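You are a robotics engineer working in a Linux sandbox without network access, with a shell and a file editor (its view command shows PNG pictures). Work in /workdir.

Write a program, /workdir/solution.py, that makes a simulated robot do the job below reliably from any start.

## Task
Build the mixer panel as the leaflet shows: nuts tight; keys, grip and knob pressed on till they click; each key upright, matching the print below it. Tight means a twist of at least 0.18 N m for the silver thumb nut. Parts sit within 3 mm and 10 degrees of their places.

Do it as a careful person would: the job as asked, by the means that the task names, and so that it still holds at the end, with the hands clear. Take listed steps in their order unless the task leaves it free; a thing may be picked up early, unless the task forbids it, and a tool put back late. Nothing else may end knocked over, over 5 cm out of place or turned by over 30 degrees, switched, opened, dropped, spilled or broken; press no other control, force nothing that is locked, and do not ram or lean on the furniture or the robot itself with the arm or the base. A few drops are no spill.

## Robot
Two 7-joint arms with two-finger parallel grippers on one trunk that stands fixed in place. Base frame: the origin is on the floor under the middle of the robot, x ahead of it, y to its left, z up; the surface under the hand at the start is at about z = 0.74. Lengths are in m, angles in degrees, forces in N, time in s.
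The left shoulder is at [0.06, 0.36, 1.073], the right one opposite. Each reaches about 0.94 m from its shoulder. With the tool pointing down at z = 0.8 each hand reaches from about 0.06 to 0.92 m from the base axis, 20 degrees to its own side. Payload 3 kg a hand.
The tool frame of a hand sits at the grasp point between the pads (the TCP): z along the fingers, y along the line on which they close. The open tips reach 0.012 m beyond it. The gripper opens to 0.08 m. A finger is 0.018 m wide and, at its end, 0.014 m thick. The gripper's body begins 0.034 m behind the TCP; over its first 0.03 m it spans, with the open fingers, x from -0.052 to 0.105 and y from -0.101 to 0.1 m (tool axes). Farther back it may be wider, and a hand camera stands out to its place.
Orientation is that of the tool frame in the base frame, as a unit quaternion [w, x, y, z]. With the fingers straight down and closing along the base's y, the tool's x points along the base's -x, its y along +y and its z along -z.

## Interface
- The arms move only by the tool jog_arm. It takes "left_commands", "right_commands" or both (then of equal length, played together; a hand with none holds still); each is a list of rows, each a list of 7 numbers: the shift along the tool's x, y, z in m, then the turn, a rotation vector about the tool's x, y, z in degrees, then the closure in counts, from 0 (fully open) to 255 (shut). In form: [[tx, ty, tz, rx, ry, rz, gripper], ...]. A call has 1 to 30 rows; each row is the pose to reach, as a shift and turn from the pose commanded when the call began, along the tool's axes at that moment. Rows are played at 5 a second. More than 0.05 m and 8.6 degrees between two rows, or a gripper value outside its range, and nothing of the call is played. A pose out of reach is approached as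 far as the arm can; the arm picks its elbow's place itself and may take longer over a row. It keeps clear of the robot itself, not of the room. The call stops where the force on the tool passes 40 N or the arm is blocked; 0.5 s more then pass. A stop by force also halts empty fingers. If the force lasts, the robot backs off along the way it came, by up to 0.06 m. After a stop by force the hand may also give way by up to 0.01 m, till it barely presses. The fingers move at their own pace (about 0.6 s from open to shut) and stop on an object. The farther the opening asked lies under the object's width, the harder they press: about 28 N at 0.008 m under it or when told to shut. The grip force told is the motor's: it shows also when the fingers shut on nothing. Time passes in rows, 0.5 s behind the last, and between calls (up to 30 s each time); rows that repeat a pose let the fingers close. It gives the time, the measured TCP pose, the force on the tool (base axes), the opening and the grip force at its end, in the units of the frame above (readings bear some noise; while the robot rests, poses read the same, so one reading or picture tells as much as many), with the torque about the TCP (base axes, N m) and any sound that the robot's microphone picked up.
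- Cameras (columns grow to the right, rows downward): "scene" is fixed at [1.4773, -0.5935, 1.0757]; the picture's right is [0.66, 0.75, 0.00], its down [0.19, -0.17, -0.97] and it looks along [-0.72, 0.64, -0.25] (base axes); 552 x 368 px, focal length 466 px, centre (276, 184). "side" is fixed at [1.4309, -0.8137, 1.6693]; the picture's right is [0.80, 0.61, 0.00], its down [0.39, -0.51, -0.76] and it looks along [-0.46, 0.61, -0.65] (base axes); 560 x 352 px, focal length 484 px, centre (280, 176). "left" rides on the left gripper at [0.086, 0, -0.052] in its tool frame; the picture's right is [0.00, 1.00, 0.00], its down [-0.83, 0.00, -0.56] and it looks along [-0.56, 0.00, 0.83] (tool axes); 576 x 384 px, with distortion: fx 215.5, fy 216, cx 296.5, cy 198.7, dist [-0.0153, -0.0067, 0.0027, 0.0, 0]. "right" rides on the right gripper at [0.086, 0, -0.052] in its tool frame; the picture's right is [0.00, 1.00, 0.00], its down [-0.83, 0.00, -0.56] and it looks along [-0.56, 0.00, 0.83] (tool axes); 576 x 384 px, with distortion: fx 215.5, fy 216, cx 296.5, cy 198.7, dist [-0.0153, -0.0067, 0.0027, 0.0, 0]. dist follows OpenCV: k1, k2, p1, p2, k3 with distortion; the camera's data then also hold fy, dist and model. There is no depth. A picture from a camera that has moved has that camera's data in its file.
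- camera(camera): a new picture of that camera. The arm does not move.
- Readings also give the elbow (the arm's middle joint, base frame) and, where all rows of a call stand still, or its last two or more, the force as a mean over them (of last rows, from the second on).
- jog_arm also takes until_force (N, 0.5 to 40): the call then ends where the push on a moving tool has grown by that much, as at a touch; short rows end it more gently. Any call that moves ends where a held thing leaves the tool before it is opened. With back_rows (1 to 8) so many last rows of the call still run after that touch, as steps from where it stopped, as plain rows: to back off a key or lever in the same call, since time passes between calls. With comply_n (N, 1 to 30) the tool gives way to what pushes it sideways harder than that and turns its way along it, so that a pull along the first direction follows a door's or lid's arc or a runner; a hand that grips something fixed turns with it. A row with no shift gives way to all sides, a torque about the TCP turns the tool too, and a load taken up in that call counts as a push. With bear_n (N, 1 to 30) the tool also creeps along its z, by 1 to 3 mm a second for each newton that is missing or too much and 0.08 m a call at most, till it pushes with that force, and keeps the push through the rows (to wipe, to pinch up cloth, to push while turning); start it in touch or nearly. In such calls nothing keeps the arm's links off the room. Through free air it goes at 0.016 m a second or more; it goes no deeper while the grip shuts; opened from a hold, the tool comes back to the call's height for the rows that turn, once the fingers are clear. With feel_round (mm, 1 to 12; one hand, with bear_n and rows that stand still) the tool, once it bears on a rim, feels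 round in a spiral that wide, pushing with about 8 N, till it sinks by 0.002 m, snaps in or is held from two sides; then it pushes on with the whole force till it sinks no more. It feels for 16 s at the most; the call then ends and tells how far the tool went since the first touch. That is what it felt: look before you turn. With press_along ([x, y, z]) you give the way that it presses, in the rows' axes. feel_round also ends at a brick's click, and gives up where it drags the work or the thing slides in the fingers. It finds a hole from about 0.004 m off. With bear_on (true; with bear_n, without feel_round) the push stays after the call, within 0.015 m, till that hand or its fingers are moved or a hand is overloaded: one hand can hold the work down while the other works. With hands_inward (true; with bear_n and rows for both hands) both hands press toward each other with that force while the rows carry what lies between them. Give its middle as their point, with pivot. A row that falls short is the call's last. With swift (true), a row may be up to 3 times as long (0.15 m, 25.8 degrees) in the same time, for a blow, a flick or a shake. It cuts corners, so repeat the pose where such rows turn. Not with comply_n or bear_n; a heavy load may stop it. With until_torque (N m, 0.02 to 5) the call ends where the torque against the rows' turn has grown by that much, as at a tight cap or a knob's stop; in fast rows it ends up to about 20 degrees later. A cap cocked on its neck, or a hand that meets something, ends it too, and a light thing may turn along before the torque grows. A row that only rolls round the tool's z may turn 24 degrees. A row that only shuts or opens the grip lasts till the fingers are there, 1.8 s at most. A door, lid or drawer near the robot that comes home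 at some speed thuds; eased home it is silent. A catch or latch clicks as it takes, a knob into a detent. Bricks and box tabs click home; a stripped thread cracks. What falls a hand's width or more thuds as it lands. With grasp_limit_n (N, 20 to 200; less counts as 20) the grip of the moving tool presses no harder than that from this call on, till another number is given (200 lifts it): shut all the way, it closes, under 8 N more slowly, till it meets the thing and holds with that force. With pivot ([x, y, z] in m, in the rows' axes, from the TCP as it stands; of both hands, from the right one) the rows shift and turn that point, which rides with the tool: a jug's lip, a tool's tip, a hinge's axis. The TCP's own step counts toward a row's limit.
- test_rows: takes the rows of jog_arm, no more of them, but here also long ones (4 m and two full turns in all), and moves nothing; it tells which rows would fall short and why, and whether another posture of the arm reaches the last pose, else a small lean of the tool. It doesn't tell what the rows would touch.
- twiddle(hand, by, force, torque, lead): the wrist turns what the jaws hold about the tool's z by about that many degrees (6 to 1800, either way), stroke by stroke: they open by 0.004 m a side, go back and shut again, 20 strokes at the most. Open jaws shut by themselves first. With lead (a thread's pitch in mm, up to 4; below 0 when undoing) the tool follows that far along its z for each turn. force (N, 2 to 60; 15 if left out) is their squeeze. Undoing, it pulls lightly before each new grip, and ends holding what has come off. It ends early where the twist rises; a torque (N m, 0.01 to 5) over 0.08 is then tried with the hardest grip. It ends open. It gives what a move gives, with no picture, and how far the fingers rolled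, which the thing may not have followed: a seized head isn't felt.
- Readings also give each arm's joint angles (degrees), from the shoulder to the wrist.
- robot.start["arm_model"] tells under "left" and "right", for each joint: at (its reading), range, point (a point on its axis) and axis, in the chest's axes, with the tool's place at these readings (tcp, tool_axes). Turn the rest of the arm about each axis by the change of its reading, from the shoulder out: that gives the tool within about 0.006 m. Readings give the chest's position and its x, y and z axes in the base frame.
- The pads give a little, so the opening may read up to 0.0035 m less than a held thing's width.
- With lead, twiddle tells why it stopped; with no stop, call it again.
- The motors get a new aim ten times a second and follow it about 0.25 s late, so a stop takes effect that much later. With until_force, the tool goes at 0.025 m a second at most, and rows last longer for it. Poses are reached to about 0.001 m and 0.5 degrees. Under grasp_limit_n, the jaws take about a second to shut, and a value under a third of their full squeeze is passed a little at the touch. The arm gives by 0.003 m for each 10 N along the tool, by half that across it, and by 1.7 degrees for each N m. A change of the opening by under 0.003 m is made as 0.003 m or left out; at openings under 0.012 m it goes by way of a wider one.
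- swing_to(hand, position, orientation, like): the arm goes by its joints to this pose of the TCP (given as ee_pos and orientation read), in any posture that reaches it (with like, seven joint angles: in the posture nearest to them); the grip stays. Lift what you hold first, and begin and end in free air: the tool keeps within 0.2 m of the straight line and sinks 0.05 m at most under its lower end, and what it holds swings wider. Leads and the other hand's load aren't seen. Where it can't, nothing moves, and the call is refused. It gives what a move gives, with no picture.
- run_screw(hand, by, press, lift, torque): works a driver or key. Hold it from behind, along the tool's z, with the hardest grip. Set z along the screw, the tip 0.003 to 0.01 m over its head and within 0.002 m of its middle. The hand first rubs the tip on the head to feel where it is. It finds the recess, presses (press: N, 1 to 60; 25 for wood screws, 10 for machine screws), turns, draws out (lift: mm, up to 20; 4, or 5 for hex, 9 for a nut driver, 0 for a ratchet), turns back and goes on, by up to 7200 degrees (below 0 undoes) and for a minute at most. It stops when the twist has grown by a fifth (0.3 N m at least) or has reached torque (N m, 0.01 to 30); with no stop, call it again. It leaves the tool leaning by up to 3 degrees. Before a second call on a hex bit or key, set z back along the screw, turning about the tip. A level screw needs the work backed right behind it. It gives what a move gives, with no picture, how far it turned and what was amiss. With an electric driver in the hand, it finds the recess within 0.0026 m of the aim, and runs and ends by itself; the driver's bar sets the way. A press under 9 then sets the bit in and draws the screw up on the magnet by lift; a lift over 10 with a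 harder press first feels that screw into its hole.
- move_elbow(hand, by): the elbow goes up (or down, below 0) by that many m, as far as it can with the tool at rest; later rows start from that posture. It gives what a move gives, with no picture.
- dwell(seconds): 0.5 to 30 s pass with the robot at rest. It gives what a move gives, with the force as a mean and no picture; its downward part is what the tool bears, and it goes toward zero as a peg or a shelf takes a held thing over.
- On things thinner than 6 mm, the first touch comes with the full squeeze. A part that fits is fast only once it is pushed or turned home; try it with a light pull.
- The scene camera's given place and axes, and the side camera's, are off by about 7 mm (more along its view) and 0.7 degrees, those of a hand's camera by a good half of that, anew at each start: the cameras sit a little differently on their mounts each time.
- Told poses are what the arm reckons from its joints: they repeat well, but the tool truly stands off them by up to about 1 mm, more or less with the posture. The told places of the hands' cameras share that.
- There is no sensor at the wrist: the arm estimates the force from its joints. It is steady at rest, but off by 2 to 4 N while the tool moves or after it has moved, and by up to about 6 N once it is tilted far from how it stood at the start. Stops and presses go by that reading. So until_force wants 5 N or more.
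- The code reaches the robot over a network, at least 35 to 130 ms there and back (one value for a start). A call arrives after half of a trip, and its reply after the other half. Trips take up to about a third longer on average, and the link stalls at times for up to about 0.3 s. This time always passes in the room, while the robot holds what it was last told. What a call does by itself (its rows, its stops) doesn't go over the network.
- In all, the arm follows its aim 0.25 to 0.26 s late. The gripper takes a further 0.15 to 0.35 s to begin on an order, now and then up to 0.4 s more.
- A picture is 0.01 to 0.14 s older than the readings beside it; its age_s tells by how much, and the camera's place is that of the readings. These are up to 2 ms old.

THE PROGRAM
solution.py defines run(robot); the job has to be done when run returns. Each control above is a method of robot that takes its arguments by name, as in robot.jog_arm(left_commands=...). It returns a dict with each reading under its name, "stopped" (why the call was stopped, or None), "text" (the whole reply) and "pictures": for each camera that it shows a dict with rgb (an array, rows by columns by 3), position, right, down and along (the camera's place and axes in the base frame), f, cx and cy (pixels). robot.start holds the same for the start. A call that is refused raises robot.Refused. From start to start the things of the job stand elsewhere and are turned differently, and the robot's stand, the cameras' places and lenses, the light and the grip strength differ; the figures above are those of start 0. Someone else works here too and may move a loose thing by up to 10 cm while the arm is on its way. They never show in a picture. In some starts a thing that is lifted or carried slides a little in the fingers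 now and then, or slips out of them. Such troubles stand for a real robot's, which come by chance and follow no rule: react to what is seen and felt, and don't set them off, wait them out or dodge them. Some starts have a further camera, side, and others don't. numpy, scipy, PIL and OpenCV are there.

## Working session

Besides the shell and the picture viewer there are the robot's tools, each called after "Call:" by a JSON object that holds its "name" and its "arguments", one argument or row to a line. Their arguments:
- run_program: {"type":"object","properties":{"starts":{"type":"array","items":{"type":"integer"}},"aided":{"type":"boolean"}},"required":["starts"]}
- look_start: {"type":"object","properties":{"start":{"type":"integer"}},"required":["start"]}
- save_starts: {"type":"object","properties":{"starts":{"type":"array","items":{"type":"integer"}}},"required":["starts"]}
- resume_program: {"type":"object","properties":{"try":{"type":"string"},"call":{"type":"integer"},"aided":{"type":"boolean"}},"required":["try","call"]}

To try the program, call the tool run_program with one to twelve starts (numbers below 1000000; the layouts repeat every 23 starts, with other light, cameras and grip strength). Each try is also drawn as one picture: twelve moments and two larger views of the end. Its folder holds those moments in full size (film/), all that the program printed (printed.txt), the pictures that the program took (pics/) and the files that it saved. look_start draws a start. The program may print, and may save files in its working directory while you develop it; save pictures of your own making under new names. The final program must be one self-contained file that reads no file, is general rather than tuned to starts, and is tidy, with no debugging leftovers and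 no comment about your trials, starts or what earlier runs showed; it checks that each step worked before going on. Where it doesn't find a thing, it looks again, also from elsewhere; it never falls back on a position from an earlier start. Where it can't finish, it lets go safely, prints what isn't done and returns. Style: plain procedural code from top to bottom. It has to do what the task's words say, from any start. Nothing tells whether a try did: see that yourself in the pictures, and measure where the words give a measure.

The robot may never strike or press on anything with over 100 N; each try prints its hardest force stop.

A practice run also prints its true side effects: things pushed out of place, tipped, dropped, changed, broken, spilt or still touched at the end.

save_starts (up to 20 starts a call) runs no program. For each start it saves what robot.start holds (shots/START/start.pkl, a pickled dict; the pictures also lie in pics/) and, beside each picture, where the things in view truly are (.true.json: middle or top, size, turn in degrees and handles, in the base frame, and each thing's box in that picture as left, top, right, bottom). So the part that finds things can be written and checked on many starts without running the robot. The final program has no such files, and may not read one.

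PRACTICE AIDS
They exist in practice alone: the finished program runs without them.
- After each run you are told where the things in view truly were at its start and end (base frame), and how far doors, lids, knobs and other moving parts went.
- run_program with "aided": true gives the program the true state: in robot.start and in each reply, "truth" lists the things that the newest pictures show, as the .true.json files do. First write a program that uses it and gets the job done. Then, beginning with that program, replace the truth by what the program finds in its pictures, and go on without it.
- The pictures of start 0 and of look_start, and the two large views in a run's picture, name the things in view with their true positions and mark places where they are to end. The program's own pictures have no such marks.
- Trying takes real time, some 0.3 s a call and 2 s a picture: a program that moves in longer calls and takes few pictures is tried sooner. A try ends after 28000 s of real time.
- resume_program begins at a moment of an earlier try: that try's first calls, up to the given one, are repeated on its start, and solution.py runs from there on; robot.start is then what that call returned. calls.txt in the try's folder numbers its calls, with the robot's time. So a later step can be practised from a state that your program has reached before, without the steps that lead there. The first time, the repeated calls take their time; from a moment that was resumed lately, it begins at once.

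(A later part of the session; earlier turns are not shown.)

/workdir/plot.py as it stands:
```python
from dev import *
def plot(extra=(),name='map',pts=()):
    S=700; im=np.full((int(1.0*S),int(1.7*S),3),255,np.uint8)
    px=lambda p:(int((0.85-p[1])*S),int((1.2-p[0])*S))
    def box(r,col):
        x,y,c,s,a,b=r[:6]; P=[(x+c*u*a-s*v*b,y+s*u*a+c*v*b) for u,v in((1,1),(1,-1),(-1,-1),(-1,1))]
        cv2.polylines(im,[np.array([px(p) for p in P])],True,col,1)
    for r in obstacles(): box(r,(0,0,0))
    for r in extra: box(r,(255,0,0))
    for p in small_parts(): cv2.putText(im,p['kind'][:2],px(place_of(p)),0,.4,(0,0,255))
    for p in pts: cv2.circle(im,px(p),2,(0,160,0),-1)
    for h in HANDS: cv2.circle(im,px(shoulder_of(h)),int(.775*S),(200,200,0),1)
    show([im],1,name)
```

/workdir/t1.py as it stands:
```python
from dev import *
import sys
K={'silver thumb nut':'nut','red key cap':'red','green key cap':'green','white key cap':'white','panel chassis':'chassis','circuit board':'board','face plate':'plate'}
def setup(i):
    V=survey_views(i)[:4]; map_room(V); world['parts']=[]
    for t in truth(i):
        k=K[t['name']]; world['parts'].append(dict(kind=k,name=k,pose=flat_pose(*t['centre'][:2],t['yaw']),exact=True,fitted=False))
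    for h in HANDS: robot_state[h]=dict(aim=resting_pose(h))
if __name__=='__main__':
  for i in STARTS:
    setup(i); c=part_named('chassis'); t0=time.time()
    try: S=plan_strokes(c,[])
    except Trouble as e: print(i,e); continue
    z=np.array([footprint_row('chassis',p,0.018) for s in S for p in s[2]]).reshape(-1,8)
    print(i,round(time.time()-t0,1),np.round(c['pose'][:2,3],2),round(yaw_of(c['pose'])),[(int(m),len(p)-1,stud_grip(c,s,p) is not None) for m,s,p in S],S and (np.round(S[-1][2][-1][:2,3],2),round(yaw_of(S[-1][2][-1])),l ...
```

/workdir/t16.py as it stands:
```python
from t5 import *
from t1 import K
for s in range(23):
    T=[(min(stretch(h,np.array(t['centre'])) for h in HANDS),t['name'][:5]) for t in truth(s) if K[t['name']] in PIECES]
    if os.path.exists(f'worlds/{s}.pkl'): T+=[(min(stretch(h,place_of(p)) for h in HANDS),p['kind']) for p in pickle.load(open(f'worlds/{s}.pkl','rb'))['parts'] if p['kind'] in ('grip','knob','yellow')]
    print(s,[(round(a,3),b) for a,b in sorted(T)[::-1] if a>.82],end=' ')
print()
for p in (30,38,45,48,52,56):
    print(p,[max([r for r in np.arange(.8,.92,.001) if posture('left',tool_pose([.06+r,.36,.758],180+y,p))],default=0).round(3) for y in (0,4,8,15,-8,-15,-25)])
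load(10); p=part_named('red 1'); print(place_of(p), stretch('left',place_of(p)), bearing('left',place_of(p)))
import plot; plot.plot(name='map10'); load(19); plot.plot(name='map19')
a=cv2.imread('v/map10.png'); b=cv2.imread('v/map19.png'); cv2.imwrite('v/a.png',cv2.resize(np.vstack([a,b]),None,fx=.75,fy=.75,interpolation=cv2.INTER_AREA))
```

View /workdir/v/a.png

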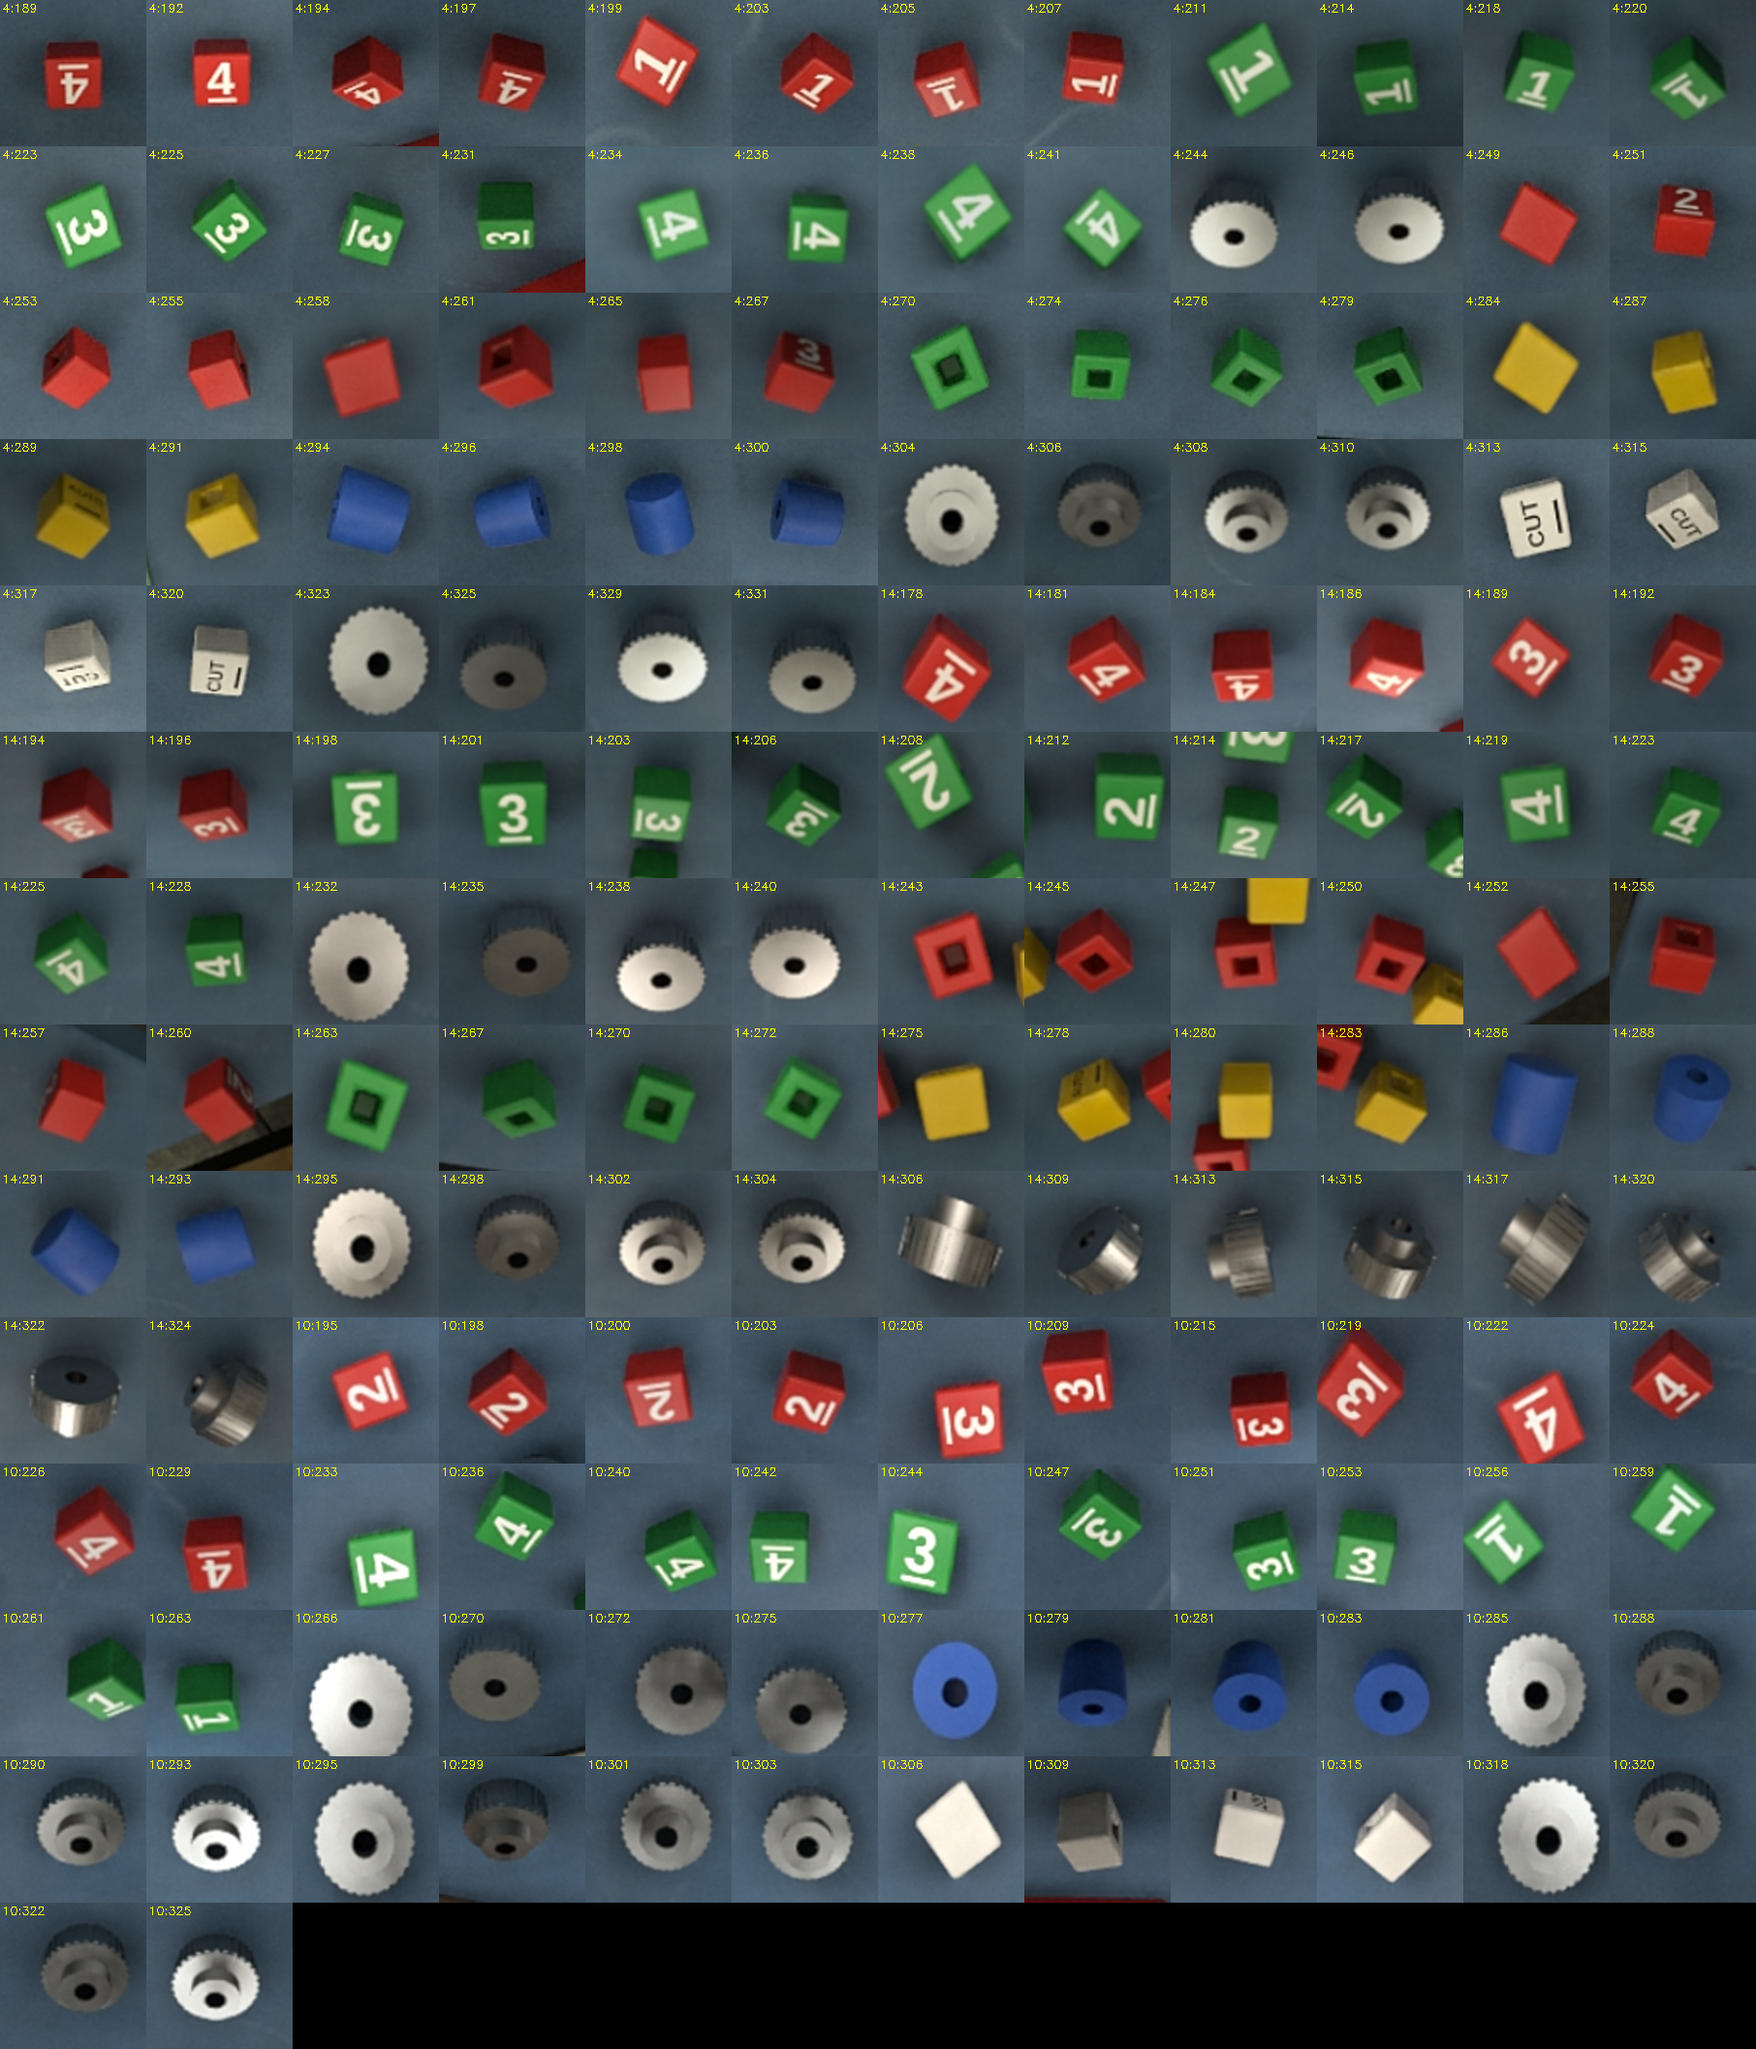

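```bash
cd /workdir; sed -i 's/,default=0).round(3)/,default=np.float64(0)).round(3).item()/; s/^for s in range(23)/for s in range(0)/' t16.py; python3 t16.py
```

```text
30 [0.87, 0.869, 0.869, 0.867, 0.869, 0.0, 0.0]
38 [0.88, 0.879, 0.879, 0.876, 0.833, 0.0, 0.0]
45 [0.884, 0.881, 0.864, 0.857, 0.854, 0.827, 0.838]
48 [0.884, 0.866, 0.877, 0.866, 0.864, 0.839, 0.854]
52 [0.883, 0.876, 0.86, 0.0, 0.883, 0.848, 0.81]
56 [0.881, 0.855, 0.0, 0.0, 0.882, 0.857, 0.0]
[0.889 0.057 0.748] 0.8826380911789383 -20.07738852485932
```

```bash
cd /workdir && wc -l src/*.py && cat src/f_arm.py
```

```text
   103 src/a_head.py
   111 src/b_camera.py
   261 src/c_large.py
   211 src/d_small.py
   116 src/e_room.py
   158 src/f_arm.py
   178 src/g_robot.py
   192 src/h_survey.py
   188 src/i_inspect.py
   185 src/j_carry.py
   479 src/k_shift.py
    55 src/l_fit.py
   199 src/m_small.py
   111 src/n_run.py
    22 src/survey_test.py
    77 src/z_dev.py
  2646 total


# ---------------------------------------------------------------- what an arm can do

SIDE = {"left": 1.0, "right": -1.0}
SHOULDER = np.array([0.06, 0.36, 1.073])
UPPER_ARM, FOREARM, ELBOW_STEP, WRIST_STEP, HAND_LENGTH = 0.316, 0.384, 0.0825, 0.088, 0.2104
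UP = np.array([0.0, 0.0, 1.0])
LONGEST, LIMB_RADIUS = 0.711, 0.062
SIXTHS = np.linspace(0, 1, 6)[:, None]
ROLL_RANGE = (-195.0, 105.0)


def cross(a, b):
    return np.array([a[1] * b[2] - a[2] * b[1], a[2] * b[0] - a[0] * b[2], a[0] * b[1] - a[1] * b[0]])


def shoulder_of(hand):
    return SHOULDER * [1, SIDE[hand], 1]


def stretch(hand, points):
    """The level distance of places from the shoulder."""
    return np.linalg.norm(np.asarray(points)[..., :2] - shoulder_of(hand)[:2], axis=-1)


def bearing(hand, place):
    """The direction from the shoulder to a place."""
    offset = place[:2] - shoulder_of(hand)[:2]
    return float(np.degrees(np.arctan2(offset[1], offset[0])))


def posture(hand, pose):
    """The arm, elbow up, with the tool at this pose; None if it can't. Strain grows toward its limits.

    The limbs are the middles of balls that make up the wrist, the forearm with its bulge, and the elbow. They count
    as thicker where the wrist is bent back or much twisted, as the arm may then stand otherwise.
    """
    shoulder, fingers = shoulder_of(hand), pose[:3, 2]
    hub = pose[:3, 3] - HAND_LENGTH * fingers
    upper, fore = np.hypot(UPPER_ARM, ELBOW_STEP), np.hypot(FOREARM, ELBOW_STEP)
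    hinge = normal = unit(cross(UP, hub - shoulder))
    for _ in range(4):
        wrist = hub - WRIST_STEP * unit(cross(fingers, hinge))
        span = float(np.linalg.norm(wrist - shoulder))
        if not 0.25 < span < LONGEST + 0.04:
            return None
        line = (wrist - shoulder) / span
        normal = unit(cross(UP, line))
        above = cross(line, normal)
        bend = np.arccos(min(1.0, (fore ** 2 + span ** 2 - upper ** 2) / (2 * fore * span)))
        lean = bend + np.arctan2(ELBOW_STEP, FOREARM)
        forearm = np.cos(lean) * line - np.sin(lean) * above
        hinge = cross(forearm, fingers)
        hinge = unit(hinge * np.sign(hinge @ normal) + 0.03 * normal)
    link = unit(cross(fingers, hinge))
    twist = np.degrees(np.arccos(min(1.0, hinge @ normal)))
    flex = np.degrees(np.arctan2(forearm @ link, forearm @ fingers))
    roll = wrap(SIDE[hand] * np.degrees(np.arctan2(-link @ pose[:3, 1], -link @ pose[:3, 0])) + 45) - 45
    if span > LONGEST or twist > 70 or not -22 < flex < 165 or not ROLL_RANGE[0] < roll < ROLL_RANGE[1]:
        return None
    elbow = wrist - fore * (np.cos(bend) * line - np.sin(bend) * above)
    strain = (max(0.0, span - 0.66) / 0.04) ** 2 + (max(0.0, abs(roll + 45) - 110) / 35) ** 2 + (twist / 50) ** 2
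    limbs = np.vstack([hub + 0.075 * SIXTHS * fingers, wrist - FOREARM * SIXTHS * forearm, wrist - 0.035 * hinge, elbow,
                       wrist - 0.2 * SIXTHS * forearm + (0.08 - 0.04 * SIXTHS ** 2) * hinge,
                       0.3 * shoulder + 0.7 * elbow + 0.03 * UP])
    doubt = 0.0012 * max(0.0, twist - 15) + 0.002 * max(0.0, -8 - flex)
    return {"elbow": elbow, "limbs": limbs, "radius": LIMB_RADIUS + doubt, "roll": roll, "strain": strain}


def lattice(low, high, step):
    """Points all over the faces of a box."""
    axes = [np.linspace(a, b, max(2, int(np.ceil((b - a) / step)) + 1)) for a, b in zip(low, high)]
    points = np.stack(np.meshgrid(*axes), -1).reshape(-1, 3)
    return points[((points == low) | (points == high)).any(1)]


FINGER = np.vstack([lattice((-0.009, 0.0, -0.008), (0.009, 0.014, 0.012), 0.007),
                    lattice((-0.01, 0.005, -0.022), (0.01, 0.021, -0.016), 0.01),
                    lattice((-0.011, 0.003, -0.034), (0.011, 0.028, -0.028), 0.013)])
PALM = np.vstack([lattice((-0.032, -0.101, -0.1), (0.032, 0.101, -0.035), 0.022),
                  lattice((-0.052, -0.045, -0.085), (-0.034, 0.045, -0.044), 0.015),
                  lattice((0.045, -0.035, -0.075), (0.105, 0.035, -0.036), 0.018)])


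def fingers_at(opening):
    finger = FINGER + [0, opening / 2, 0]
    return np.vstack([finger, finger * [1, -1, 1]])


def clearance(hand, pose, opening, boxes, load=None):
    """How far hand, arm and load stay from the table and the boxes, 0.05 at the most; -1 out of reach."""
    arm = posture(hand, pose)
    if arm is None:
        return -1.0
    groups = [apply(pose, fingers_at(opening)), apply(pose, PALM)]
    least = min(group[:, 2].min() - TABLE for group in groups)
    if load is not None:
        groups.append(apply(pose, load))
    least = min(least, arm["limbs"][:, 2].min() - TABLE - LIMB_RADIUS, least_distance(arm["limbs"], boxes, arm["radius"]))
    return min([least] + [least_distance(group, boxes) for group in groups])


def unwound(hand, pose):
    """The tool's yaw, counted through the turns that the wrist allows."""
    direction = bearing(hand, pose[:3, 3] - 0.1 * pose[:3, 2])
    return direction + SIDE[hand] * (wrap(SIDE[hand] * (yaw_of(pose) - direction) + 45) - 45)


def between(hand, first, second):
    """Poses from one to the other, a row apart."""
    swing = unwound(hand, second) - unwound(hand, first)
    rest = cv2.Rodrigues(first[:3, :3].T @ turn("z", -swing) @ second[:3, :3])[0]
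    shift = second[:3, 3] - first[:3, 3]
    count = int(max(np.linalg.norm(shift) / 0.036, np.hypot(swing, np.degrees(np.linalg.norm(rest))) / 8.2)) + 1
    return [pose_of(first[:3, 3] + share * shift, turn("z", share * swing) @ first[:3, :3] @ cv2.Rodrigues(share * rest)[0])
            for share in np.arange(1, count + 1) / count]


def route(hand, start, goal, opening, boxes, load=None):
    """A clear way for the tool, as poses a row apart; None if there is none."""
    ends = [(pose, clearance(hand, pose, opening, boxes, load)) for pose in (start, goal)]
    verdicts = {}

    def passable(first, second):
        key = first.tobytes() + second.tobytes()
        if key not in verdicts:
            leg = between(hand, first, second)
            samples = [pose for before, after in zip([first] + leg, leg)
                       for pose in (after, pose_of((before + after)[:3, 3] / 2, after[:3, :3]))]
            verdicts[key] = all(clearance(hand, pose, opening, boxes, load) >= least_room(pose)
                                for pose in samples[len(leg)::3] + samples)
        return verdicts[key]

    def least_room(pose):
        """Close to a tight end and right above it, the way may be as tight as that end."""
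        return min([0.013] + [room - 0.002 + 0.12 * np.linalg.norm((pose - end)[:2, 3]) + 0.0001 * gap(pose, end)[1]
                              for end, room in ends if room > -1 or gap(pose, end)[0] < 0.04])

    def exits(end):
        inward = unit((shoulder_of(hand) - end[:3, 3]) * [1, 1, 0])
        ways = [[end]]
        for rise in (0.0, 0.025, 0.05, 0.09, 0.15, 0.24, 0.34):
            if end[2, 3] + rise < 1.2:
                first = [end] + [raised(end, min(rise, 0.05))] * bool(rise and end[2, 3] < TABLE + 0.12)
                ways += [first + [shifted(end, rise * UP + back * inward)] for back in (0.0, 0.06, 0.14, -0.09)
                         if rise or back > 0]
                if rise in (0.05, 0.15, 0.34) and tilt_of(end) > 8:
                    ways += [first + [tool_pose(end[:3, 3] + rise * UP + back * inward, yaw_of(end))] for back in (0.0, 0.14)]
        return [way for way in ways if len(way) == 1 or posture(hand, way[-1])]

    def length(stops):
        return sum(np.linalg.norm((a - b)[:3, 3]) + 0.01 for a, b in zip(stops, stops[1:]))
    for stops in sorted((out + back[::-1] for out in exits(start) for back in exits(goal)), key=length):
        legs = [leg for leg in zip(stops, stops[1:]) if not np.allclose(*leg, atol=1e-5)]
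        if all(passable(*leg) for leg in sorted(legs, key=lambda leg: gap(*leg)[0] + gap(*leg)[1])):
            return [pose for leg in legs for pose in between(hand, *leg) + [leg[1]]]
    return None
```

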